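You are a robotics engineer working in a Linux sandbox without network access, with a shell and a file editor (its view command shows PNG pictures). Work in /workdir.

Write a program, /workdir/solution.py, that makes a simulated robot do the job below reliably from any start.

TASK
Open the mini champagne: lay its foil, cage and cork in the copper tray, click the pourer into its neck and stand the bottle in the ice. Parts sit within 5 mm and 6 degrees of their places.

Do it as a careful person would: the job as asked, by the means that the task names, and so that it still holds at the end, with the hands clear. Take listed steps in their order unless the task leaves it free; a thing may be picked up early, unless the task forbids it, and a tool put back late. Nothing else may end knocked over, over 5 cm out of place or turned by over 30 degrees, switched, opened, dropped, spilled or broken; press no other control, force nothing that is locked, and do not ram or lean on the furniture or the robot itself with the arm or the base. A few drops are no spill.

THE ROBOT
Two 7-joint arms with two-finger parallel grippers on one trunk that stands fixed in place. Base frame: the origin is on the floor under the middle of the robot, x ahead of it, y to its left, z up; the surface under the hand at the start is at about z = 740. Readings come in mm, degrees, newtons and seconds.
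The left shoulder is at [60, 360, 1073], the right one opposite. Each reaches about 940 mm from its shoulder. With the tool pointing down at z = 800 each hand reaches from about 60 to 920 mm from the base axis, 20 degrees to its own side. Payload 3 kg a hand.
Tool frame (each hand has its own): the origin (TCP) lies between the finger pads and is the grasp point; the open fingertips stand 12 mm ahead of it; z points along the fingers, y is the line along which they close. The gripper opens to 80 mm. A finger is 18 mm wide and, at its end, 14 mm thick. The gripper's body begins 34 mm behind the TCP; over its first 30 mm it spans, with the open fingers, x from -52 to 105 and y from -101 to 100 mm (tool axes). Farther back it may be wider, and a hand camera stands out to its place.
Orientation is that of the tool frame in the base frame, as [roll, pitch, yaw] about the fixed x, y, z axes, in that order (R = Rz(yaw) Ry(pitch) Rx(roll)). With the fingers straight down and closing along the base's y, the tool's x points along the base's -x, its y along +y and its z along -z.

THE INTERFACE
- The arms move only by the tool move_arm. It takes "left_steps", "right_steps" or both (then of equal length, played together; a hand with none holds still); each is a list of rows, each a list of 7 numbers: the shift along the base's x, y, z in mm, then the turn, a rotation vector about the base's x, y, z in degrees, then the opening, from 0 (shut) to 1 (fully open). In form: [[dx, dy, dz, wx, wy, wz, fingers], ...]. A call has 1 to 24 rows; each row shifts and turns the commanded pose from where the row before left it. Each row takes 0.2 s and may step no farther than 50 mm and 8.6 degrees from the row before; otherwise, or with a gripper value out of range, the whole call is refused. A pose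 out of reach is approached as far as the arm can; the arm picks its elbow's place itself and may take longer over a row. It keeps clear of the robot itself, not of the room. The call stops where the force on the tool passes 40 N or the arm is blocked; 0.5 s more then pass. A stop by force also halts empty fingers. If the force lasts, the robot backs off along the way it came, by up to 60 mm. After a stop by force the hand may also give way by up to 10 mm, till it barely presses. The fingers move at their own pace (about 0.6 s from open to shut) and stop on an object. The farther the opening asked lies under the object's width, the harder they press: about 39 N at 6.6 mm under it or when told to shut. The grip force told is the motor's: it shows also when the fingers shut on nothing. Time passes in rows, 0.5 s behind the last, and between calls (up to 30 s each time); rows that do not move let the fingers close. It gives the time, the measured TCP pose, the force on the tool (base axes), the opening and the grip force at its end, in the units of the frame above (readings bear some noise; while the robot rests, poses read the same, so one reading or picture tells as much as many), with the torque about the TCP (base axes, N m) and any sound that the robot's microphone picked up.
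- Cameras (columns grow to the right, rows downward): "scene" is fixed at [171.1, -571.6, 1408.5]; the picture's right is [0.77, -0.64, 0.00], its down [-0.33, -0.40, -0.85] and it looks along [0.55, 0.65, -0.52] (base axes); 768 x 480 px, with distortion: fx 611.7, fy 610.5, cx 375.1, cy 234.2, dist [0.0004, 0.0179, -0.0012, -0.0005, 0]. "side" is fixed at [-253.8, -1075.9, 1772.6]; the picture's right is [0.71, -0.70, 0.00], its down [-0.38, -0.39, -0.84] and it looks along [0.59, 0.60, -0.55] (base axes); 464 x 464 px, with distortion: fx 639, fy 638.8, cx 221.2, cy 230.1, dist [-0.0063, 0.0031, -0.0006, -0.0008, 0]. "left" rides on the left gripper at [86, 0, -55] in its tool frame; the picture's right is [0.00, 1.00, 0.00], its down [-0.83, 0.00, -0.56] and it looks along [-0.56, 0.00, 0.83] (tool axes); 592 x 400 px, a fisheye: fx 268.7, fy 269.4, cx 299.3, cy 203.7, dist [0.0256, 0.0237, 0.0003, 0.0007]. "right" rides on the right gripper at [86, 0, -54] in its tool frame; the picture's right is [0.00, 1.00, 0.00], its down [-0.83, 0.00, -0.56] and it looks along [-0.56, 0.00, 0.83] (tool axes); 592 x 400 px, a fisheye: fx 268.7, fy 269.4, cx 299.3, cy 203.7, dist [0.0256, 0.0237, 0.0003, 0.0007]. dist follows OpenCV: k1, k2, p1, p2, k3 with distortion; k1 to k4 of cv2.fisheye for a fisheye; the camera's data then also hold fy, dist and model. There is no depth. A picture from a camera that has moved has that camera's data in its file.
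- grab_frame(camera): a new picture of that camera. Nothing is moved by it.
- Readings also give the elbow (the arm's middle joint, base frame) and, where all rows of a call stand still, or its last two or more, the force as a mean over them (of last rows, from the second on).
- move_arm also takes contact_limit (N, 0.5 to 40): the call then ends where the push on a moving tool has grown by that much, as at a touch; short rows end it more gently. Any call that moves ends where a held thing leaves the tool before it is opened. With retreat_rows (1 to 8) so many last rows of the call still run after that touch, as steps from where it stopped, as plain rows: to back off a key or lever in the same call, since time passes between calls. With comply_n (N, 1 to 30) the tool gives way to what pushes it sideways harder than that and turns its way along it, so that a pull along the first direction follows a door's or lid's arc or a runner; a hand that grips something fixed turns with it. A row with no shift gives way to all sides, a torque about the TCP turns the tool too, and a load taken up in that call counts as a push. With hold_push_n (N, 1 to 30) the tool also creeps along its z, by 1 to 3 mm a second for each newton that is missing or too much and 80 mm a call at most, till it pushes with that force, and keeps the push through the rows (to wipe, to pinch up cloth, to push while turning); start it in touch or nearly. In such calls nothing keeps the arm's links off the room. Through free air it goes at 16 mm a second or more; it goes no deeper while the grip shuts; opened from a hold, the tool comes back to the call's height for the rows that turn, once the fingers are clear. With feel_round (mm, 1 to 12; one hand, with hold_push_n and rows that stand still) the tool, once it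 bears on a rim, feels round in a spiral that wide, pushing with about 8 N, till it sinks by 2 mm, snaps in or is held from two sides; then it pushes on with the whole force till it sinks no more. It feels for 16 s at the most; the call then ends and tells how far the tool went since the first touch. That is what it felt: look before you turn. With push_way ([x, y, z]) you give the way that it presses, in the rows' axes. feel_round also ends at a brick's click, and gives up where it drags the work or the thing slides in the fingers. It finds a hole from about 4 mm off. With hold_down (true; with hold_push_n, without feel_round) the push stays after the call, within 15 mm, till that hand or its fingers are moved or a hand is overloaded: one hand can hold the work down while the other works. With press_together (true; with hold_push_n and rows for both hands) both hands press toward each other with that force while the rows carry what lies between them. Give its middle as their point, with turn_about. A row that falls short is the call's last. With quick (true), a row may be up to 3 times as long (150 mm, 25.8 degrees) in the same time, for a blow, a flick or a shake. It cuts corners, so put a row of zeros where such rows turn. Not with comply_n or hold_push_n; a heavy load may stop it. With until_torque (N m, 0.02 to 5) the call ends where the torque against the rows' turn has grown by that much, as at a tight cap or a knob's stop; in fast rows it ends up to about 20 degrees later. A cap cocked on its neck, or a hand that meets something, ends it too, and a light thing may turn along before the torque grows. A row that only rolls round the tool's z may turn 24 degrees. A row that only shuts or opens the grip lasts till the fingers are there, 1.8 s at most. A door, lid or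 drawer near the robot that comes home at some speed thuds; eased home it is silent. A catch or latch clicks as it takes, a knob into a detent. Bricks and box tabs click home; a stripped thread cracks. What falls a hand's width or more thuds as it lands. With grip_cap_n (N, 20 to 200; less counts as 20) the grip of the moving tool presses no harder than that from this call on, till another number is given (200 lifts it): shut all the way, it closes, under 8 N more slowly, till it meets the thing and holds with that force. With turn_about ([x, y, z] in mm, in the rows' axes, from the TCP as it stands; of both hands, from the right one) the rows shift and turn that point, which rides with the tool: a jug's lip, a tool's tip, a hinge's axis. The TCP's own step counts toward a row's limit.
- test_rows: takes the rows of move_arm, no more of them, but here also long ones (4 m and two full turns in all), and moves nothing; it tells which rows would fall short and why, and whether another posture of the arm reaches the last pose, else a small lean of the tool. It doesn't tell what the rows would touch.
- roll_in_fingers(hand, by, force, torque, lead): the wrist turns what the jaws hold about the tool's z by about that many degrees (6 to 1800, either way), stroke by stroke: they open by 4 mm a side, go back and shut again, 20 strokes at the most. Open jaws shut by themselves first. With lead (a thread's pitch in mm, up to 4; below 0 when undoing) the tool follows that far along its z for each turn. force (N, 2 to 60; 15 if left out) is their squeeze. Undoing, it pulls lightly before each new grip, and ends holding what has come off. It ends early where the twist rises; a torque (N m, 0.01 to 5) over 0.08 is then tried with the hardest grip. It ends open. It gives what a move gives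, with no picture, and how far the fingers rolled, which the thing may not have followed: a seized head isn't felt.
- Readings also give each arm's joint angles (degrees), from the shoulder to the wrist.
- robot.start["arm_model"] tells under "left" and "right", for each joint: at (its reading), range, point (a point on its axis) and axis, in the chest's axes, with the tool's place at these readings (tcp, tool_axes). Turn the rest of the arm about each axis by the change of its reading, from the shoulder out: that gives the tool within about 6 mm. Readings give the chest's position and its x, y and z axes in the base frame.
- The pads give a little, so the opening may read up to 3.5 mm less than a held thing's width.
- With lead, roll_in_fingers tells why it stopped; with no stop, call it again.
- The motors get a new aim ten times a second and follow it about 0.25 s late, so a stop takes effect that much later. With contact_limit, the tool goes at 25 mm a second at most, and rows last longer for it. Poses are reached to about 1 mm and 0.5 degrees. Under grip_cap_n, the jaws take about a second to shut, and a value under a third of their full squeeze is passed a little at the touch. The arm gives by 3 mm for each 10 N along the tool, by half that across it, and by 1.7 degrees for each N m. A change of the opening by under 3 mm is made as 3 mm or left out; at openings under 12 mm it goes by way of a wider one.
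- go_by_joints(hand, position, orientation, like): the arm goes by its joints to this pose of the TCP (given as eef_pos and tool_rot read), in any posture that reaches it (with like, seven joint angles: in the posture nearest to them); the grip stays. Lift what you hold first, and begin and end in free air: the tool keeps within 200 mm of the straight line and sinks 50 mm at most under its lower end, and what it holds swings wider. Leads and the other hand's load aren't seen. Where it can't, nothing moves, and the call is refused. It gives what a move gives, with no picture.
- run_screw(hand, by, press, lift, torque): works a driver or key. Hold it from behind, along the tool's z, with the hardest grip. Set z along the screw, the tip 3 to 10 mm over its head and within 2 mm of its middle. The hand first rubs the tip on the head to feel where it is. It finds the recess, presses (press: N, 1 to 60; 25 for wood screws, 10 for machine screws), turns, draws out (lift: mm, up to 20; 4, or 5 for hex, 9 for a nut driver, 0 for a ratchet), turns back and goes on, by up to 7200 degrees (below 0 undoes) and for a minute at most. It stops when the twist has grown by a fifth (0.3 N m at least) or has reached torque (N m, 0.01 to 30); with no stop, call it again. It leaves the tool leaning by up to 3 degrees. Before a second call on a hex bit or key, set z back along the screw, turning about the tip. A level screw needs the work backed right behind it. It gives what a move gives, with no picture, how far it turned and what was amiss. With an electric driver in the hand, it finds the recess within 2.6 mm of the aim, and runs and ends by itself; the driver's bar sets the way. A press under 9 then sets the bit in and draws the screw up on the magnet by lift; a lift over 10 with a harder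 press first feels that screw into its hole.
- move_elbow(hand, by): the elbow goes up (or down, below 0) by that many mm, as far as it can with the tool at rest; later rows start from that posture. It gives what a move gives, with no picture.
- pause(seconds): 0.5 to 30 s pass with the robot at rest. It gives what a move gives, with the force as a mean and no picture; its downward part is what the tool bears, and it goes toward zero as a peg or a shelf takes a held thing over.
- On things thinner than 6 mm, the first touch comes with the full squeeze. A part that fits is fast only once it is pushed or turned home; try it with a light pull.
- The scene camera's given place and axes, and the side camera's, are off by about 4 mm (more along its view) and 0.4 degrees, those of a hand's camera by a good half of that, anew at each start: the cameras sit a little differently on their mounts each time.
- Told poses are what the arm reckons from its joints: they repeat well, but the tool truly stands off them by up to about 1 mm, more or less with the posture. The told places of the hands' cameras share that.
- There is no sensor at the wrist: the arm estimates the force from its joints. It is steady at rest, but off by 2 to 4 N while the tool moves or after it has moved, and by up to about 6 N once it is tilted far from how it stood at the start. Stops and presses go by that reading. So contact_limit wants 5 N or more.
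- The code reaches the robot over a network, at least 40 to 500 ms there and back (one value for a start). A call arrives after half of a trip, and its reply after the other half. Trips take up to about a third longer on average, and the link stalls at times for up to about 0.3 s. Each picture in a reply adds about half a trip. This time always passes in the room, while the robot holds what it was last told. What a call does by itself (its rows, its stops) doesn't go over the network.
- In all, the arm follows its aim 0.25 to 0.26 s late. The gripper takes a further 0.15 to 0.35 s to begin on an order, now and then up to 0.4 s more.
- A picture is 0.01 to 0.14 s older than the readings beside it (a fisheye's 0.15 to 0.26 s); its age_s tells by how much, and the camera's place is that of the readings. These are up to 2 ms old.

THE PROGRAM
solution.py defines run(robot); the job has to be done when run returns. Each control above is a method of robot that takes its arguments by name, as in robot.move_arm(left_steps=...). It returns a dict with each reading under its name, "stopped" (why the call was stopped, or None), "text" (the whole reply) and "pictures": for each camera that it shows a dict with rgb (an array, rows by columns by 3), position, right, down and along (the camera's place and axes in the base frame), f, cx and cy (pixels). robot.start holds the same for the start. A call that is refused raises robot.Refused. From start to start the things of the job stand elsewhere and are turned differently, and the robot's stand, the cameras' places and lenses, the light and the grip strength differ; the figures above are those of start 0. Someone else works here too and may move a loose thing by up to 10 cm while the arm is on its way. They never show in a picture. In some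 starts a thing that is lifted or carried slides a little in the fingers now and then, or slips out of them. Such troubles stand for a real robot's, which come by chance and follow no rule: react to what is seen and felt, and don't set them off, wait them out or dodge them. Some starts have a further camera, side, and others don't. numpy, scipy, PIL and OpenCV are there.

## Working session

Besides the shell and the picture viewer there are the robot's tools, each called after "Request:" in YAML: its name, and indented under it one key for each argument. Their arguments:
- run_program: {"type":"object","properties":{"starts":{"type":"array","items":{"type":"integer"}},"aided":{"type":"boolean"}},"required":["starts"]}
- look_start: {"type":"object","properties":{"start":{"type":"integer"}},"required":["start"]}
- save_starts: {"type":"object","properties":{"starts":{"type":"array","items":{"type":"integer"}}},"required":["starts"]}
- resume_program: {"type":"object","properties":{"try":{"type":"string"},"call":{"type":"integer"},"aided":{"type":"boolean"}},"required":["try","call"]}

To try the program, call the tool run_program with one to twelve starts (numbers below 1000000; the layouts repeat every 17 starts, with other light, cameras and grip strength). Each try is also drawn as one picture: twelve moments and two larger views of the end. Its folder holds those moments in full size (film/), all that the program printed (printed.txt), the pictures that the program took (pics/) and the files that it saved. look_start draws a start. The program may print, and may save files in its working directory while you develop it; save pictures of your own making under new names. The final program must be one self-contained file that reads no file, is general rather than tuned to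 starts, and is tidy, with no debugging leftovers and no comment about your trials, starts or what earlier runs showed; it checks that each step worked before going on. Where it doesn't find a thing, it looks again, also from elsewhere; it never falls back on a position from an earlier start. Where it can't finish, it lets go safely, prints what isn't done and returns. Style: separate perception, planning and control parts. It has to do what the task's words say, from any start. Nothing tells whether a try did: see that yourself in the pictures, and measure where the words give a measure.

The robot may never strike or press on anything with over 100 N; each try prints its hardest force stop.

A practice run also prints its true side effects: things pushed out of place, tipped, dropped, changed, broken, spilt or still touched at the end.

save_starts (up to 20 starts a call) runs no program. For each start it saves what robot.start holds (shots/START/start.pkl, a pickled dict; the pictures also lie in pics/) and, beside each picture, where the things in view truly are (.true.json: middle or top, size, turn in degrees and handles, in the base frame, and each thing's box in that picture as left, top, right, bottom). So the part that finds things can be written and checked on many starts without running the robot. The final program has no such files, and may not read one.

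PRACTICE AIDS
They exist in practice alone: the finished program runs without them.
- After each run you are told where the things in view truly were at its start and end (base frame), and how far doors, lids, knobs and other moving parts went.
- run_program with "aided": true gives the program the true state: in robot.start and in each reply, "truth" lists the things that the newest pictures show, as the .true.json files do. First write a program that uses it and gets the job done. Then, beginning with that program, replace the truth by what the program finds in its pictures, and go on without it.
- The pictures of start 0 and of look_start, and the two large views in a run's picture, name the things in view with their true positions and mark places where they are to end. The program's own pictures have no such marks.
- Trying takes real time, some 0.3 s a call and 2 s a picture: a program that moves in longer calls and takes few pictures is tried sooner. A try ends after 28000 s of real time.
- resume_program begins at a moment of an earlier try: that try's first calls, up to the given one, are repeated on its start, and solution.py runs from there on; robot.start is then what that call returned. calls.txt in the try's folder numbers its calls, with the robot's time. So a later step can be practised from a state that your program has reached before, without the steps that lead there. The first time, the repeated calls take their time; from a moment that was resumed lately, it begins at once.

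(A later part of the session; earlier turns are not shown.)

```bash
cd /workdir && cat src/d_plan.py | head -420
```

```text
# ======================================================================================
# Planning
# ======================================================================================

LEAST_GAP = 2.5         # between the hand and anything that it is not to touch
ROOMY_GAP = 14.0        # more room than this gains nothing
SWING_GAP = 30.0        # while the arm swings by its joints
FAR = 35.0              # distances are not worked out beyond this
ROW_SHIFT, ROW_TURN = 35.0, 7.0
TRAY_SHIFT, TRAY_TURN = 42.0, 23.0      # by which the tray may be slid; it then still counts as in its place
SPINS = Pose(axes=about(UP, HEADINGS))

# No camera watches the room beside the robot, so the arms stay out of it. There is least room on
# the left, where the elbow is therefore carried inside its shoulder.
SIDES = [box((160, 375, 1360), (1500, 1500, 2500)), box((140, 425, 900), (400, 1500, 1360)),
         box((-900, 525, 0), (1500, 1500, 2500)), box((-900, -1500, 0), (1500, -780, 2500))]
ELBOW_SWING = {'left': 0.4, 'right': 0.0}     # sine of its angle off the vertical


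class NoWay(Exception):
    """No motion was found that is in reach and clear of everything."""


class Arm:
    """Kinematics of one arm, for stacks of joint angles."""

    def __init__(self, start, side):
        model = start['arm_model'][side]
        chest = Pose(start['chest position'], np.array(start['chest axes']).T)
        self.side = side
        self.zero = np.array(model['at'])
        self.low, self.high = np.array(model['range']).T
        self.points = chest.place(np.array(model['point']))
        self.axes = unit(np.array(model['axis']) @ chest.axes.T)
        self.tool = chest @ Pose(model['tcp'], Rotation.from_matrix(np.array(model['tool_axes']).T).as_matrix())
        self.shoulder = self.points[0]
        self.column = drum(122, TABLE, self.shoulder[2] + 70).moved(Pose(self.shoulder * (1, 1, 0)))
        self.inward = -np.sign(self.shoulder[1])
        self.cross = np.cross(np.eye(3), self.axes[:, None])
        self.swing = ELBOW_SWING[side]
        self.shunned = []   # postures at which the arm was stopped, or to which it would not go

    def forward(self, joints):
        """The tool's pose, and a point and the axis of each joint."""
        angle = np.radians(joints - self.zero)[..., None, None]
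        spins = np.eye(3) + np.sin(angle) * self.cross + (1 - np.cos(angle)) * (self.cross @ self.cross)
        shifts = self.points - (spins @ self.points[..., None])[..., 0]
        rot, at = np.eye(3), np.zeros(3)
        points, axes = [], []
        for i in range(7):
            at, rot = at + (rot @ shifts[..., i, :, None])[..., 0], rot @ spins[..., i, :, :]
            points.append(at + rot @ self.points[i])
            axes.append(rot @ self.axes[i])
        return Pose(at, rot) @ self.tool, np.stack(points, -2), np.stack(axes, -2)

    def approach(self, joints, goal, rounds, swing=None):
        """Joint angles that put the tool at `goal`, and by how far they miss it."""
        for _ in range(rounds):
            tool, points, axes = self.forward(joints)
            miss = np.concatenate([goal.at - tool.at, 3.5 * turn_of(goal.axes @ np.swapaxes(tool.axes, -1, -2))], -1)
            slopes = np.concatenate([np.cross(axes, tool.at[..., None, :] - points), 200 * axes], -1)
            inverse = slopes @ np.linalg.inv(np.swapaxes(slopes, -1, -2) @ slopes + 30 * np.eye(6))
            step = (inverse @ miss[..., None])[..., 0]
            if swing is not None:
                elbow, wrist = points[..., 3, :] - self.shoulder, unit(points[..., 5, :] - self.shoulder)
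                inward = self.inward * unit(np.cross(UP, wrist))
                pull = np.sum(np.cross(axes, elbow[..., None, :]) * inward[..., None, :], -1) * (np.arange(7) < 3)
                pull = pull - (inverse @ (np.swapaxes(slopes, -1, -2) @ pull[..., None]))[..., 0]
                lack = swing * np.linalg.norm(np.cross(elbow, wrist), axis=-1) - np.sum(elbow * inward, -1)
                step = step + pull * (lack / (np.sum(pull * pull, -1) + 5000))[..., None]
            step = np.degrees(step)
            joints = joints + step * 20 / np.maximum(np.abs(step).max(-1, keepdims=True), 20)
            joints = np.clip(joints, self.low, self.high)
        return joints, np.linalg.norm(miss, axis=-1)

    def near(self, joints, goal):
        """The posture for a goal that is nearest to the given one, with the elbow in its usual place."""
        return self.approach(self.approach(joints, goal, 22, self.swing)[0], goal, 4)[0]

    def solve(self, goals):
        """A natural posture for each goal, and its strain (infinite if out of reach)."""
        joints = np.tile([70 * self.swing, 35, -70 * self.swing, 100, 0, 60, 0], (len(goals), 1))
        now = self.forward(joints[0])[0]
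        swing = wrap(bearing(goals.at - 200 * goals.z - self.shoulder) - bearing(now.at - self.shoulder))
        joints[:, 0] += swing * self.axes[0, 2]
        now, _, axes = self.forward(joints)
        middle = (self.low[6] + self.high[6]) / 2
        roll = np.sum(turn_of(goals.axes @ np.swapaxes(now.axes, -1, -2)) * axes[:, 6], -1)
        joints[:, 6] = middle + 0.8 * wrap(roll - middle)
        joints, miss = self.approach(self.near(joints, goals), goals, 1)
        return joints, np.where(miss < 1, self.strain(joints), np.inf)

    def track(self, joints, path):
        """The postures that rows along `path` lead to, and the worst strain among them."""
        postures, worst = [], 0.0
        for goal in path:
            reached, miss = self.approach(joints, goal, 4)
            worst = max(worst, self.strain(reached))
            if miss > 1.5 or np.abs(reached - joints).max() > 25 or worst == np.inf:
                return None, np.inf
            postures.append(joints := reached)
        return np.array(postures), worst

    def strain(self, joints):
        """Zero for an easy posture; grows near the joints' ends, at full stretch and near shunned postures."""
        low, high = self.low.copy(), self.high.copy()
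        low[3], high[5] = 28.0, 150.0
        room = np.minimum(joints - low, high - joints)
        doubt = sum(2 * ramp(np.abs(joints - posture).max(-1), 30, 5) for posture in self.shunned)
        return np.where(room.min(-1) < 7, np.inf, np.sum(np.maximum(1 - room / 28, 0) ** 2, -1) + doubt)

    def links(self, joints):
        """Balls that cover the arm from the elbow to the wrist: centres and radii."""
        tool, points, axes = self.forward(joints)
        elbow, wrist, along, across = points[..., 3, :], points[..., 5, :], axes[..., 4, :], axes[..., 5, :]
        back = along * np.sign(np.sum(along * (elbow - wrist), -1, keepdims=True))
        balls = [(elbow + 58 * axes[..., 3, :], 60), (elbow - 58 * axes[..., 3, :], 60),
                 (points[..., 2, :] * 0.8 + self.shoulder * 0.2, 65), (wrist + 300 * back, 65), (wrist + 215 * back, 62),
                 (wrist + 150 * back - 70 * across, 45), (wrist + 80 * back - 80 * across, 45),
                 (wrist - 70 * across, 60), (wrist, 58), (tool.at - 215 * tool.z, 52)]
        return np.stack([centre for centre, _ in balls], -2), np.array([radius for _, radius in balls], float)

    def solids(self, joints, width):
        balls = [ball(*pair) for pair in zip(*self.links(joints))]
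        return hand_solids(self.forward(joints)[0], width) + balls + [self.column]


def clearance(solids, tools, skin, floor=TABLE - 1.5):
    """The least distance from the solids and the table to points that ride with each of the tool poses."""
    points = tools.place(skin)
    low, high = points.min(1), points.max(1)
    least = np.minimum(low[:, 2] - floor, FAR)
    for solid in solids:
        bottom, top = solid.bounds()
        near = (np.maximum(low - top, bottom - high).max(1) < least) & (least > 0)
        if near.any():
            least[near] = np.minimum(least[near], solid.distance(points[near]).min(1))
    return least


BODY_SKIN = np.concatenate([solid.skin(9 if solid.bounds()[1][2] > -60 else 15) for solid in HAND_BODY])
BODY_SKIN = BODY_SKIN[np.min([solid.distance(BODY_SKIN) for solid in HAND_BODY], axis=0) > -0.5]
FINGER_ROOM = 5.0       # fingers need less room than the rest: they work next to things


@cache
def finger_skin(width):
    return np.concatenate([solid.skin(9) for solid in fingers(width)])


def hand_gap(solids, tools, width):
    """How much room the hand has at each of these poses."""
    if len(tools) > 200:
        return np.concatenate([hand_gap(solids, tools[i:i + 200], width) for i in range(0, len(tools), 200)])
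    finger_gap = clearance(solids, tools, finger_skin(width))
    return np.minimum(clearance(solids, tools, BODY_SKIN), finger_gap + FINGER_ROOM * (finger_gap >= LEAST_GAP))


def crowding(gap):
    return np.where(gap < LEAST_GAP, np.inf, 2 * np.maximum(1 - gap / ROOMY_GAP, 0) ** 2)


def sweep(a, b, long_way=False, shift=ROW_SHIFT, angle=ROW_TURN):
    """Poses from a to b that turn about the vertical and tilt about the closing line."""
    spin = wrap(bearing(b.axes[:, 1]) - bearing(a.axes[:, 1]))
    spin -= 360 * np.sign(spin) * long_way
    rest = turn_of((about(UP, spin) @ a.axes).T @ b.axes)
    rows = max(np.linalg.norm(b.at - a.at) / shift, (abs(spin) + np.linalg.norm(rest)) / angle)
    if rows < 1e-4:
        return []
    share = np.linspace(0, 1, int(np.ceil(rows)) + 1)[1:]
    return list(Pose(a.at + np.outer(share, b.at - a.at), about(UP, share * spin) @ a.axes @ turn(np.outer(share, rest))))


def at_least(pose, height):
    return pose.shifted(UP * max(height - pose.at[2], 0))


def backed(tool, by):
    return tool.shifted(-by * tool.z)


@dataclass(frozen=True)
class Grip:
    """How a thing is taken and carried."""
    spots: tuple        # height on its axis and offset of the TCP towards the hand, the best first
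    opening: float
    squeezes: tuple     # the next is used when the fingers have slid off
    lift: float         # how far it is raised before it is carried off
    standoff: float = 50.0
    tilts: tuple = tuple(np.arange(-180, 180, 7.5))

    @cache
    def holds(self, shape):
        """The poses that the thing may have in the tool's frame, and the cost of each."""
        poses, costs = [], []
        for rank, (height, offset) in enumerate(self.spots):
            for tilt in self.tilts:
                grasp = Pose((-offset * np.sign(tilt), 0, height), hand_frame(0, tilt))[None]
                pads = grasp.place(finger_skin(width_across(shape, height)))[0]
                fits = np.min(level_distance(pads, 0) - np.interp(pads[:, 2], shape.heights, shape.radii, 0, 0)) > -1
                gap = clearance(shape.solids, grasp, BODY_SKIN, -np.inf)[0]
                if fits and gap > LEAST_GAP and (20 < abs(tilt) < 160 or not offset):
                    poses.append(grasp.inverse())
                    costs.append(0.1 * rank + crowding(2 * gap) / 4)
        return join(poses), np.array(costs)


def width_across(shape, height):
    return 2 * shape.radius_at(height + np.linspace(-7, 7, 8)).max()


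GENTLE, FIRM = (20, 26, 32, 200), (200,)
GRIPS = {FOIL: Grip(((33, 0), (28, 0)), 54, GENTLE, 58), CAGE: Grip(((29, 0), (29, 4)), 47, FIRM, 50),
         CORK: Grip(((26, 0), (26, 4), (2, 0), (2, 9), (-3, 0)), 42, FIRM, 40), POURER: Grip(((38, 0), (28, 3)), 43, FIRM, 40),
         BOTTLE: Grip(((176, 0),), 54, FIRM, 10, standoff=70)}
BODY_GRIP = Grip(((83, 3),), FULL_OPENING, FIRM, 5, standoff=75, tilts=(-90,))
WALL_GRIP = Grip(((80, 46),), 52, FIRM, 0, standoff=110, tilts=(-30, -15, 0, 15, 30))     # across the bucket's wall and the ice


@dataclass
class Load:
    """A thing in the hand."""
    shape: Round
    held: Pose      # in the tool's frame
    grip: Grip
    base: Round = None      # what it was taken off

    def gap(self, solids, tools):
        heights = np.linspace(0, self.shape.length, 3 + int(self.shape.length // 12))
        rings = np.concatenate([RING[::5] * self.shape.radius_at(h) + UP * h for h in heights])
        return clearance(solids, tools, self.held.place(rings), floor=TABLE - ROOMY_GAP)

    def solids(self, tool):
        return [solid.moved(tool @ self.held) for solid in self.shape.solids]


@dataclass(eq=False)
class Goal:
    """The poses at which a thing may be put, in the frame of the thing `anchor` (or of the robot)."""
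    places: Pose
    costs: np.ndarray   # for each place, and for each of SPINS by which the thing is turned off it
    rise: float         # from how far above it the thing is lowered
    anchor: object = None
    leans: tuple = ()   # ways in which it may be let go leaning: angles across and along the closing line


@dataclass
class Transfer:
    """How a thing is taken for the way to a goal."""
    load: Load
    goal: Goal
    pick: Pose
    posture: np.ndarray     # of the arm as it waits and looks before the pick
    cost: float


def travel(first, last):
    """The cost of going from one posture to another; a wrist that has to flip over makes it dear."""
    return np.sum(((last - first) / (300, 300, 300, 300, 150, 300, 280)) ** 2, -1)


def leant(tools, shape, places, lean):
    """Tool poses that tip a standing thing over the edge of its lower end."""
    along = unit(tools.axes[..., 1] * (1, 1, 0))
    way = unit(lean[0] * np.cross(along, UP) + lean[1] * along)
    end = 0 if places.flat().z[0, 2] > 0 else -1
    pivot = places.at + places.z * shape.heights[end] + shape.radii[end] * way
    return Pose(pivot, turn(np.cross(UP, way) * np.hypot(*lean))) @ tools.shifted(-pivot)


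class Planner:
    """Finds motions for one arm among the given solids."""

    def __init__(self, arm, solids, frames=None):
        self.arm, self.solids, self.frames = arm, solids + [arm.column], frames or {}

    def places(self, goal):
        return self.frames.get(goal.anchor, Pose()) @ goal.places

    def arm_gap(self, postures):
        centres, radii = self.arm.links(postures)
        gaps = [centres[..., 2] - TABLE] + [solid.distance(centres) for solid in self.solids]
        return (np.min(gaps, axis=0) - radii).min(-1)

    def outreach(self, postures):
        """How deep the arm reaches into the room at the robot's sides."""
        centres, radii = self.arm.links(postures)
        return np.max([radii - side.distance(centres) for side in SIDES], axis=(0, -1))

    def rate(self, tools, width):
        """The cost of each tool pose, and a posture for it."""
        cost, postures = np.full(len(tools), np.inf), np.zeros((len(tools), 7))
        free = np.linalg.norm(backed(tools, 207).at - self.arm.shoulder, axis=1) < 820
        if free.any():
            cost[free] = crowding(hand_gap(self.solids, tools[free], width))
        free = np.isfinite(cost)
        if free.any():
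            postures[free], strain = self.arm.solve(tools[free])
            cost[free] += strain + crowding(self.arm_gap(postures[free]) / 2)
            cost[free] += crowding(LEAST_GAP - self.outreach(postures[free]) / 4)
        return cost, postures

    def follow(self, joints, path, width, load=None, spare=0.0):
        """The cost of a path from this posture, and the posture at its end."""
        if not path:
            return 0.0, joints
        postures, cost = self.arm.track(joints, path)
        if postures is None:
            return np.inf, None
        tools = join(path)
        gap = min(hand_gap(self.solids, tools, width).min(), self.arm_gap(postures).min() / 2)
        if load:
            gap = min(gap, load.gap(self.solids, tools).min())
        if self.outreach(postures).max() > max(self.outreach(joints), 0):
            return np.inf, None
        return cost + crowding(gap - spare), postures[-1]

    def route(self, joints, start, goal, width, load=None):
        """The lowest good way through the air: its cost, its poses and the posture at its end."""
        best = np.inf, None, None
        spin = wrap(bearing(goal.axes[:, 1]) - bearing(start.axes[:, 1]))
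        low, high = sorted((start.at[2], goal.at[2]))
        for long_way in (False, True)[:1 + (abs(spin) > 50)]:
            for height in (low, (low + high) / 2, high, high + 40, high + 100, high + 170):
                a, b = at_least(start, height), at_least(goal, height)
                path = sweep(start, a) + sweep(a, b, long_way) + sweep(b, goal)
                cost, posture = self.follow(joints, path, width, load, spare=1.5)
                cost += (height - low) / 400 + long_way * 0.3
                if cost < best[0]:
                    best = cost, path, posture
                if best[0] < (height - low) / 400 + 0.5:
                    return best
        return best

    def swing_clear(self, joints, goal, width):
        """Whether the arm can go straight by its joints from one posture to the other."""
        if self.arm.strain(goal) >= 2:
            return False
        postures = np.linspace(joints, goal, 3 + int(np.abs(goal - joints).max() / 4))
        tools, outreach = self.arm.forward(postures)[0], self.outreach(postures)
        straight = np.linspace(tools.at[0], tools.at[-1], len(postures))
        return (np.linalg.norm(tools.at - straight, axis=1).max() < 170 and tools.at[:, 2].min() > straight[:, 2].min() - 35
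                and outreach.max() < max(outreach[0] + 1, 0)
                and self.arm_gap(postures).min() > SWING_GAP and hand_gap(self.solids, tools, width).min() > SWING_GAP)

    def swings(self, first, last, width, choices):
        """Postures by which the arm can swing from one posture to the other, or None; so many stops between are tried."""
        if self.swing_clear(first, last, width):
            return [last]
        chance = np.random.default_rng(0)
        stops = first + chance.uniform(-0.1, 1.1, (1500, 1)) * (last - first) + chance.normal(0, (30, 15, 8, 15, 20, 15, 15), (1500, 7))
        stops += chance.normal(0, 25, (1500, 1)) * (1, 0, -1, 0, 0, 0, 0)
        stops = stops[np.isfinite(self.arm.strain(stops)) & (self.outreach(stops) < max(self.outreach(first), 0))]
        stops = stops[np.argsort(np.linalg.norm(stops - first, axis=1) + np.linalg.norm(stops - last, axis=1))]
        early, late = [], []
        for stop in stops[:choices]:
            leaves, arrives = self.swing_clear(first, stop, width), self.swing_clear(stop, last, width)
            if leaves and arrives:
                return [stop, last]
            for a, b in [(stop, b) for b in late[:8] if leaves] + [(a, stop) for a in early[:8] if arrives]:
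                if self.swing_clear(a, b, width):
                    return [a, b, last]
            early += [stop] * int(leaves)
            late += [stop] * int(arrives)

    def ways_out(self, joints, width):
        """Paths from this posture into free air, each with the posture at its end."""
        tool = self.arm.forward(joints)[0]
        home = unit((self.arm.shoulder - tool.at) * (1, 1, 0))
        for height, back in ((220, 0), (280, 0), (280, 70), (160, 0), (340, 70), (220, 100), (340, 150), (280, -70), (0, 0)):
            high = at_least(tool, TABLE + height)
            end = high.shifted(back * home)
            if hand_gap(self.solids, end[None], width)[0] > SWING_GAP:
                for path in (sweep(tool, high) + sweep(high, end), sweep(tool, end)):
                    cost, posture = self.follow(joints, path, width)
                    if cost < np.inf and self.arm_gap(posture) > SWING_GAP:
                        yield path, posture
                        break

    def journey(self, joints, posture, width):
        """How an empty hand gets into a posture: legs that are lists of poses, or postures to swing to."""
        if self.arm.swing and joints[1] < 1:
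            # The elbow is behind the shoulder; it comes over the top while the arm is turned inward.
            stops = [np.array([*arm, 0, 70, joints[6]]) for arm in ((-15, -20, 78, 128), (77, 3, -5, 124))]
            if all(self.swing_clear(a, b, width) for a, b in zip([joints] + stops, stops)):
                return stops + self.journey(stops[-1], posture, width)
        start, goal = self.arm.forward(joints)[0], self.arm.forward(posture)[0]
        cost, path, reached = self.route(joints, start, goal, width)
        if cost < 2.5 and np.abs(reached - posture).max() < 20:
            return [path]
        pairs = list(product(*[islice(self.ways_out(end, width), 3) for end in (joints, posture)]))
        for choices in (0, 500):
            for (leaving, first), (arriving, last) in pairs[::4] if choices else pairs:
                if stops := self.swings(first, last, width, choices):
                    return [leaving, *stops, arriving[-2::-1] + [goal]]
        if path is None:
            raise NoWay(f'the {self.arm.side} arm has no clear way')
        return [path]

    def stations(self, tools, width):
        """Costs and postures for tool poses by thing, by spin about the thing's axis and by hold.

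        Where the thing lies on its side, only the spins with a level closing line count.
        """
        slant = np.abs(tools.axes[..., 2, 1])
        level = (slant < slant.min(1, keepdims=True) + 0.02) & (tools.z[..., 2] < 0.05)
        costs, postures = np.full(level.shape, np.inf), np.zeros(level.shape + (7,))
        costs[level], postures[level] = self.rate(tools[level], width)
        costs += 0.5 * (1 + tools.z[..., 2])
        if self.arm.side == 'left':     # it comes from its own side and leaves the middle to the right arm
            costs += 3 * (1 - tools.z @ towards(-55))
        return costs, postures

    def pickings(self, things, held, width):
        tools = things[:, None, None] @ SPINS[:, None] @ held.inverse()
        return tools, *self.stations(tools, width)

    def placings(self, shape, held, goal, width):
        """Tool poses, costs and postures at a goal, by place and lean, by spin and by hold; and the place of each."""
```

```bash
cd /workdir && sed -n '420,650p' src/d_plan.py; cat src/e_control.py
```

```text
        """Tool poses, costs and postures at a goal, by place and lean, by spin and by hold; and the place of each."""
        places = self.places(goal)[:, None, None]
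        level = places @ SPINS[:, None] @ held.inverse()
        variants = [level] + [leant(level, shape, places, lean) for lean in goal.leans]
        tools = Pose(np.concatenate([v.at for v in variants]), np.concatenate([v.axes for v in variants]))
        leaning = np.repeat([0] + [0.2 + np.hypot(*lean) / 14 for lean in goal.leans], len(places))
        foot = (CAMERA.inverse() @ held).at - goal.rise * (tools.axes @ CAMERA.axes)[..., 2, :]
        unseen = angle_between(unit(foot), UP) > 42
        costs, postures = self.stations(tools, width)
        return tools, costs + leaning[:, None, None] + 1.5 * unseen, postures, np.tile(np.arange(len(places)), len(variants))

    def onward(self, shape, grip, things, goal):
        """For each pose of a thing and each of SPINS: the cost of bringing it from there to the goal."""
        held, hold_costs = grip.holds(shape)
        picking = self.pickings(things, held, grip.opening)[1]
        usable, count = np.isfinite(picking).any((0, 1)), len(HEADINGS)
        if not usable.any():
            return np.full((len(things), count), np.inf)
        _, placing, _, sites = self.placings(shape, held[usable], goal, grip.opening)
        after = np.array([np.min(placing + np.roll(goal.costs[sites], spin, 1)[..., None], (0, 1)) for spin in range(count)])
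        picking = (picking + hold_costs)[..., usable]
        return np.array([np.min(np.roll(picking, -spin, 1) + after, (1, 2)) for spin in range(count)]).T

    def carriage(self, joints, start, place, load, rise):
        """The cost of carrying a load to a place and leaving it there, and the way to above that place."""
        width, above = load.grip.opening, place.shifted(rise * UP)
        cost, path, joints = self.route(joints, start, above, width, load)
        for leg in (sweep(above, place, shift=20), sweep(place, backed(place, load.grip.standoff), shift=20)):
            if cost < np.inf:
                more, joints = self.follow(joints, leg, width)
                cost = max(cost, more)
        return cost, path

    def transfer(self, shape, pose, grip, goal):
        """The best way to take a thing for this goal, or None."""
        held, hold_costs = grip.holds(shape)
        picks, pick_costs, postures = (a[0] for a in self.pickings(pose[None], held, grip.opening))
        for hold in np.flatnonzero(np.isfinite(pick_costs).any(0)):
            shut = finger_skin(width_across(shape, held[hold].inverse().at[2]) + 2)
            pick_costs[clearance(self.solids, picks[:, hold], shut) < 0, hold] = np.inf
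        usable = np.flatnonzero(np.isfinite(pick_costs).any(0))
        if not len(usable):
            return None
        places, place_costs, end_postures, sites = self.placings(shape, held[usable], goal, grip.opening)
        spin, hold = np.nonzero(np.isfinite(pick_costs))
        site, end_spin, end_hold = np.nonzero(np.isfinite(place_costs))
        i, j = np.nonzero(hold[:, None] == usable[end_hold])
        picks, places = picks[spin, hold], places[site, end_spin, end_hold]
        costs = (pick_costs[spin, hold] + hold_costs[hold])[i] + place_costs[site, end_spin, end_hold][j]
        costs += travel(postures[spin, hold][i], end_postures[site, end_spin, end_hold][j])
        costs += goal.costs[sites[site[j]], end_spin[j] - spin[i]]
        best, tried = None, {}
        for k in np.argsort(costs)[:np.isfinite(costs).sum()]:
            if sum(tried.values()) >= 60 or (best and (costs[k] > best.cost - 0.3 or sum(tried.values()) >= 16)):
                break
            ends = ('pick', i[k]), ('place', j[k])
            if any(tried.get(end, 0) >= 2 for end in ends):
                continue
            tried.update({end: tried.get(end, 0) + 1 for end in ends})
            pick, posture, load = picks[i[k]], postures[spin[i[k]], hold[i[k]]], Load(shape, held[hold[i[k]]], grip)
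            lifted = pick.shifted(grip.lift * UP)
            reach_cost, waiting = self.follow(posture, sweep(pick, backed(pick, grip.standoff), shift=17), grip.opening)
            lift_cost, raised = self.follow(posture, sweep(pick, lifted), grip.opening)
            if reach_cost + lift_cost < np.inf:
                cost = costs[k] + max(reach_cost, lift_cost, self.carriage(raised, lifted, places[j[k]], load, goal.rise)[0]) / 2
                if cost < (best.cost if best else np.inf):
                    best = Transfer(replace(load, held=pick.inverse() @ pose), goal, pick, waiting, cost)
        return best

    def delivery(self, joints, tool, load, goal):
        """Where the held thing is to be let go, in the goal's frame, and the way to above there."""
        places, costs, postures, sites = self.placings(load.shape, load.held[None], goal, load.grip.opening)
        places, costs = places.flat(), (costs + goal.costs[sites, :, None] + travel(joints, postures)).ravel()
        best = np.inf, None, None
        for k in np.argsort(costs)[:min(np.isfinite(costs).sum(), 14)]:
            if costs[k] < best[0] - 0.3:
                cost, path = self.carriage(joints, tool, places[k], load, goal.rise)
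                best = min(best, (costs[k] + cost / 2, places[k] @ load.held, path), key=lambda way: way[0])
        if best[0] == np.inf:
            raise NoWay(f'there is no clear way to put down the {load.shape.name}')
        return self.frames.get(goal.anchor, Pose()).inverse() @ best[1], best[2]

    def tow(self, tray, place):
        """The best way to take the tray by its bucket for sliding it to another place, or None."""
        (height, radius), width = WALL_GRIP.spots[0], WALL_GRIP.opening
        headings, tilts, sides = lattice(HEADINGS, WALL_GRIP.tilts, (-90, 90)).T
        grasps = Pose(radius * towards(headings + sides) + (TRAY.bucket_x, 0, height), hand_frame(headings, tilts))
        grasps = grasps[clearance(TRAY.solids, grasps, BODY_SKIN, -np.inf) > 2 * LEAST_GAP]
        picks, ends = tray @ grasps, place @ grasps
        (costs, postures), (end_costs, _) = self.rate(picks, width), self.rate(ends, width)
        # The fingers pass on little torque, so they should be on the line of the friction under the tray.
        start, end = (pose.place(TRAY.weight_centre[None])[0] for pose in (tray, place))
        arc = TRAY.bearing_radius * np.radians(wrap(place.yaw - tray.yaw))
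        lever = (TRAY.bearing_radius * arc + np.cross(start - picks.at, end - start)[:, 2]) / np.hypot(level_distance(start, end), arc)
        costs += end_costs + (lever / 30) ** 2 + 1 + picks.z[:, 2]
        for k in np.argsort(costs)[:min(np.isfinite(costs).sum(), 30)]:
            rise, waiting = self.follow(postures[k], sweep(picks[k], backed(picks[k], WALL_GRIP.standoff)), width)
            slide, _ = self.follow(postures[k], sweep(picks[k], ends[k]) + sweep(ends[k], backed(ends[k], WALL_GRIP.standoff)), width)
            if rise + slide < np.inf:
                return Transfer(Load(TRAY, grasps[k].inverse(), WALL_GRIP), None, picks[k], waiting, costs[k])

    def lookout(self, target, distance, used):
        """A posture from which the camera sees the target, away from the camera places already used."""
        headings, tilts = lattice(HEADINGS[::2], (-10, -35, -60)).T
        axes = hand_frame(headings, tilts) @ CAMERA.axes
        cameras = Pose(target - distance * axes[..., 2], axes)
        costs, postures = self.rate(cameras @ CAMERA.inverse(), FULL_OPENING)
        for solid in self.solids:
            costs += 3 * np.array([solid.entry(camera.at, camera.z) < distance - 30 for camera in cameras])
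        for eye in used:
            costs += 2 * ramp(np.linalg.norm(cameras.at - eye, axis=1), distance / 2, 0)
        costs += (1 + cameras.z[:, 2]) * 2
        if costs.min() == np.inf:
            raise NoWay('there is no place to look from')
        return postures[costs.argmin()]


def spread_out(costs, count, apart):
    """The indices of the cheapest points of AREA that lie at least `apart` from each other."""
    costs, chosen = costs.copy(), []
    while len(chosen) < count and costs.min() < np.inf:
        chosen.append(costs.argmin())
        costs[level_distance(AREA, AREA[chosen[-1]]) < apart] = np.inf
    return np.array(chosen, int)


def shortfall(value, wanted, scale):
    return np.maximum((wanted - value) / scale, 0) ** 2


def free_spin(places, costs, rise, anchor=None):
    return Goal(places, np.zeros((len(places), len(HEADINGS))) + np.reshape(costs, (-1, 1)), rise, anchor)


def filling_cost(arm, solids, tray):
    """How hard it is for an arm to put the parts into the tray at this pose; under 1 if it has many good ways for each."""
    planner, total = Planner(arm, solids + [solid.moved(tray) for solid in TRAY.solids], {TRAY: tray}), 0.0
    for part in PARTS:
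        held, hold_costs = GRIPS[part].holds(part)
        steep = (IN_TRAY[part] @ held.inverse()).z[:, 2] < -0.6
        costs = planner.placings(part, held[steep], tray_goal(part, False), GRIPS[part].opening)[1] + hold_costs[steep]
        total += 1 / (0.05 + np.exp(-2 * costs).sum())
        planner.solids += [solid.moved(tray @ IN_TRAY[part]) for solid in part.solids]
    return total


def tray_in_reach(scene, arm):
    """Where the tray is to be slid, a little, so that the arm reaches the parts' places; None if it may stay."""
    tray, solids = scene.pose(TRAY), scene.solids(TRAY, BOTTLE, *PARTS)
    best = filling_cost(arm, solids, tray) - 1, None
    if best[0] < 0:
        return None
    room, rim = scene.room(TRAY).reshape(len(AREA_X), -1), appearance_of(TRAY).track

    def gap(pose):
        cells = np.clip(np.rint((pose.place(rim) - AREA[0])[:, :2] / CELL).astype(int), 0, np.array(room.shape) - 1)
        return room[tuple(cells.T)].min()

    nearer = bearing(arm.shoulder - tray.at)
    for spin in np.linspace(-TRAY_TURN, TRAY_TURN, 5):
        places = (Pose(tray.at + share * TRAY_SHIFT * towards(nearer + aside), about(UP, spin) @ tray.axes)
                  for share in (1, 0.5) for aside in (0, -25, 25, -50, 50))
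        for place in islice((place for place in places if gap(place) >= min(gap(tray), 20)), 1):
            cost = filling_cost(arm, solids, place) + 0.4 * abs(spin) / TRAY_TURN
            best = min(best, (cost, place), key=lambda way: way[0])
    return best[1]


def work_goal(scene, shoulder):
    """Where the bottle may be opened: in easy reach of the arm at `shoulder`, and out of that arm's ways."""
    reach = level_distance(AREA, shoulder)
    costs = shortfall(-reach, -690, 60) + shortfall(reach, 520, 60) + level_distance(AREA, scene.pose(BOTTLE).at) / 400
    for site in [scene.pose(POURER).at] + [(scene.pose(TRAY) @ place).at for place in IN_TRAY.values()]:
        way = (site - shoulder) * (1, 1, 0)
        nearest = shoulder + np.outer(np.clip((AREA - shoulder) @ way / (way @ way), 0, 1), way)
        aside = level_distance(AREA, nearest) * np.sign(np.cross(way, AREA - shoulder)[:, 2])
        costs += shortfall(aside, 180, 60)
    room = scene.room(BOTTLE)
    costs += np.where(room < 45, np.inf, shortfall(room, 70, 30))
    spots = spread_out(costs, 16, 25)
    return free_spin(Pose(AREA[spots]), costs[spots], BODY_GRIP.lift)


def staging_spots(scene, thing, near, shoulder, others):
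    """Free spots of the table at which a thing may be set down to be taken in another way."""
    reach, room = level_distance(AREA, shoulder), scene.room(thing)
    costs = shortfall(-reach, -640, 60) + shortfall(reach, 500, 60) + level_distance(AREA, near) / 500
    costs += np.where(room < 50, np.inf, shortfall(room, 90, 40)) + shortfall(scene.clutter_distance(), 170, 50)
    costs += shortfall(np.min([solid.distance(AREA + 60 * UP) for solid in others], axis=0), 150, 50)
    in_place = thing is BOTTLE and room[level_distance(AREA, near).argmin()] > 35
    return [near * (1, 1, 0) + TABLE * UP] * int(in_place) + list(AREA[spread_out(costs, 3, 70)])


def rest_goal(shape, spots):
    """Any way of putting a thing down at these spots."""
    ways = [np.eye(3)[None]] + [HEAD_DOWN[None], about(UP, HEADINGS) @ about(EY, 90)] * (shape.name != BOTTLE.name)
    return free_spin(join([shape.resting(spot, axes, TABLE) for spot in spots for axes in ways]), 0, 15)


def tray_goal(thing, keep_yaw):
    costs = np.where(HEADINGS == 0, 0, np.inf if keep_yaw else 0)[None]
    if thing is BOTTLE:
        return Goal(IN_TRAY[thing][None], costs, TRAY.bucket_top - TRAY.well_floor + 14, TRAY)
    return Goal(IN_TRAY[thing][None], costs, TRAY.bucket_top + 4, TRAY, tuple((0, lean) for lean in (-6, 6, -12, 12, -18, 18, -23, 23)))


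NECK_GOAL = free_spin(Pose(UP * SEATS[POURER, BOTTLE])[None], 0, 30, BOTTLE)


def plan_transfer(planner, shape, pose, grip, goal, spots):
    """The next move that brings a thing towards its goal: directly, or by standing or laying it on the table first."""
    best = planner.transfer(shape, pose, grip, replace(goal, leans=()))
    if goal.leans and (best is None or best.cost > 1.5):
        best = planner.transfer(shape, pose, grip, goal) or best
    if best:
        return replace(best, goal=goal)
    upright = planner.places(goal).axes[0]
    for spot in spots:
        standing = shape.resting(spot, upright[None], TABLE)
        stand = Goal(standing, planner.onward(shape, grip, standing, goal), 10 if shape.name == BOTTLE.name else 25)
        if np.isinf(goal.costs).any():
            stand.costs += (wrap(HEADINGS) / 70) ** 2
        if pose.z @ upright[:, 2] < 0.7:
            stand.leans = tuple((lean, 0) for lean in (-8, 8, -16, 16, -23, 23))
        if best := shape is not POURER and planner.transfer(shape, pose, grip, stand):
            return best
        lying = about(UP, HEADINGS) @ about(EY, 90)
        settled = shape.resting(spot, about(UP, HEADINGS) @ about(EY, shape.tilts[0]), TABLE)
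        later = planner.onward(shape, grip, settled, goal if shape is POURER else stand).min(1)
        if best := planner.transfer(shape, pose, grip, free_spin(shape.resting(spot, lying, TABLE), later, 25)):
            return best

# ======================================================================================
# Control
# ======================================================================================

MOST_ROWS = 24
STILL = np.zeros(6)
TOUCH = 7.0     # the force that tells of a touch, safely above the noise of a moving arm


class Setback(Exception):
    """A step has not had its effect, but may be tried again."""


def roll_pitch_yaw(axes):
    yaw = bearing(axes[:, 0])
    rest = about(UP, -yaw) @ axes
    return np.degrees([np.arctan2(-rest[1, 2], rest[1, 1]), np.arctan2(-rest[2, 0], rest[0, 0])]).tolist() + [float(yaw)]


class Rig:
    """The link to the robot, with its latest readings and the sounds that it has picked up."""

    def __init__(self, robot):
        self.robot, self.reading, self.sounds = robot, robot.start, ''

    def call(self, control, **arguments):
        """Runs a control and returns why it was stopped, if it was."""
        try:
            self.reading = getattr(self.robot, control)(**arguments)
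        except self.robot.Refused as refusal:
            raise Setback(f'{control} was refused: {refusal}') from refusal
        self.sounds += ' '.join(line for line in self.reading['text'].splitlines() if line.startswith('heard'))
        return self.reading['stopped']

    def picture(self, camera):
        self.call('pause', seconds=0.5)     # pictures are older than the poses told with them
        return self.robot.grab_frame(camera=camera)['pictures'][camera]


class Hand:
    """Drives one arm with its gripper and camera."""

    def __init__(self, rig, side):
        self.rig, self.side = rig, side
        self.arm = Arm(rig.robot.start, side)
        self.opening = self.width   # as asked of the fingers
        self.load = None
        self.mount_error = Pose()

    def read(self, name):
        return np.array(self.rig.reading[f'{self.side}_{name}'], float)

    @property
    def tool(self):
        return Pose(self.read('eef_pos'), Rotation.from_euler('xyz', self.read('tool_rot'), degrees=True).as_matrix())

    @property
    def joints(self):
        return self.read('joint angles')

    @property
    def width(self):
        return float(self.read('width'))

    @property
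    def holding(self):
        return self.opening == 0 and self.width > 8

    def solids(self):
        return self.arm.solids(self.joints, self.width)

    def calibrate(self):
        self.open(FULL_OPENING)
        picture = self.rig.picture(self.side)
        self.mount_error = calibrate_camera(picture, self.tool)

    def look(self):
        picture = self.rig.picture(self.side)
        return View(picture, self.mount_error, hand_solids(self.tool, self.width))

    def play(self, steps, **options):
        rows = [[*map(float, step), min(self.opening / FULL_OPENING, 1.0)] for step in steps]
        return self.rig.call('move_arm', **{f'{self.side}_steps': rows}, **options)

    def open(self, width):
        if abs(width - self.opening) > 1:
            self.opening, self.load = width, None
            self.play([STILL])

    def close(self, squeeze):
        self.opening = 0
        self.play([STILL], grip_cap_n=squeeze)

    def follow(self, path, **options):
        """Runs along a path, and returns why it was stopped, if it was."""
        while path:
            path = sweep(self.tool, path[0]) + path[1:]
            poses, path = join([self.tool] + path[:MOST_ROWS]), path[MOST_ROWS:]
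            if len(poses) > 1 and (stopped := self.play(np.hstack(poses[:-1].step_to(poses[1:])), **options)):
                return stopped
            if not self.tool.near(poses[-1], 12, 4):
                return 'the pose is out of reach'

    def move(self, path):
        if stopped := self.follow(path):
            self.arm.shunned.append(self.joints)
            raise Setback(f'the {self.side} arm was stopped: {stopped}')

    def move_to(self, goal, step=ROW_SHIFT):
        self.move(sweep(self.tool, goal, shift=step))

    def settle(self, goal):
        """Moves to a pose in free air as closely as the arm can."""
        for _ in range(2):
            if not self.tool.near(goal, 1, 0.7):
                self.move_to(goal, 15)

    def feel_to(self, goal, step=5.0, force=TOUCH):
        """Moves slowly towards a pose, and tells whether a touch ended the move."""
        return bool(self.follow(sweep(self.tool, goal, shift=step), contact_limit=force))

    def swing(self, posture):
        tool = self.arm.forward(posture)[0]
        self.arm.shunned.append(posture)    # unless the arm gets there
        if stopped := self.rig.call('go_by_joints', hand=self.side, position=tool.at.tolist(),
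                                    orientation=roll_pitch_yaw(tool.axes), like=posture.tolist()):
            raise Setback(f'the {self.side} arm was stopped: {stopped}')
        self.arm.shunned.pop()

    def back_off(self, distance):
        self.move_to(backed(self.tool, distance), 12)

    def lift(self, height):
        """Pulls straight up, slowly at first, and tells whether the load came off its seat."""
        start = self.tool
        if self.follow(sweep(start, start.shifted(UP * min(height, 24)), shift=3)) or self.read('force')[2] < -15:
            self.feel_to(start, 3, 30)
            return False
        self.move_to(start.shifted(UP * height), 12)
        return True

    def set_down(self, release):
        """Lowers the load till it stands."""
        touched = self.tool.at[2] > release.at[2] + 9 and self.feel_to(release.shifted(8 * UP))
        if not touched:
            self.feel_to(release.shifted(-1.2 * UP), 1.2, 5)
        if self.tool.at[2] > release.at[2] + 7:
            raise Setback(f'the {self.load.shape.name} met something on its way down')

    def press_home(self):
        """Pushes down, harder each time, and tells whether a click was heard."""
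        self.rig.sounds = ''
        for force in (14, 21, 26, 30):
            self.play([STILL] * 10, hold_push_n=force, push_way=[0, 0, -1])
            if 'snap' in self.rig.sounds:
                break
        self.ease()
        return 'snap' in self.rig.sounds

    def feel_round(self):
        """Feels for a hole under the load, which bears on its rim."""
        self.play([STILL] * 10, hold_push_n=10, push_way=[0, 0, -1], feel_round=6)
        self.ease()

    def ease(self):
        """Raises the arm's aim until the tool no longer presses down."""
        for _ in range(8):
            push = self.read('force')[2]
            if push < 3:
                break
            self.play([np.append(UP * min(0.4 * push, 4), np.zeros(3)), STILL, STILL])
```

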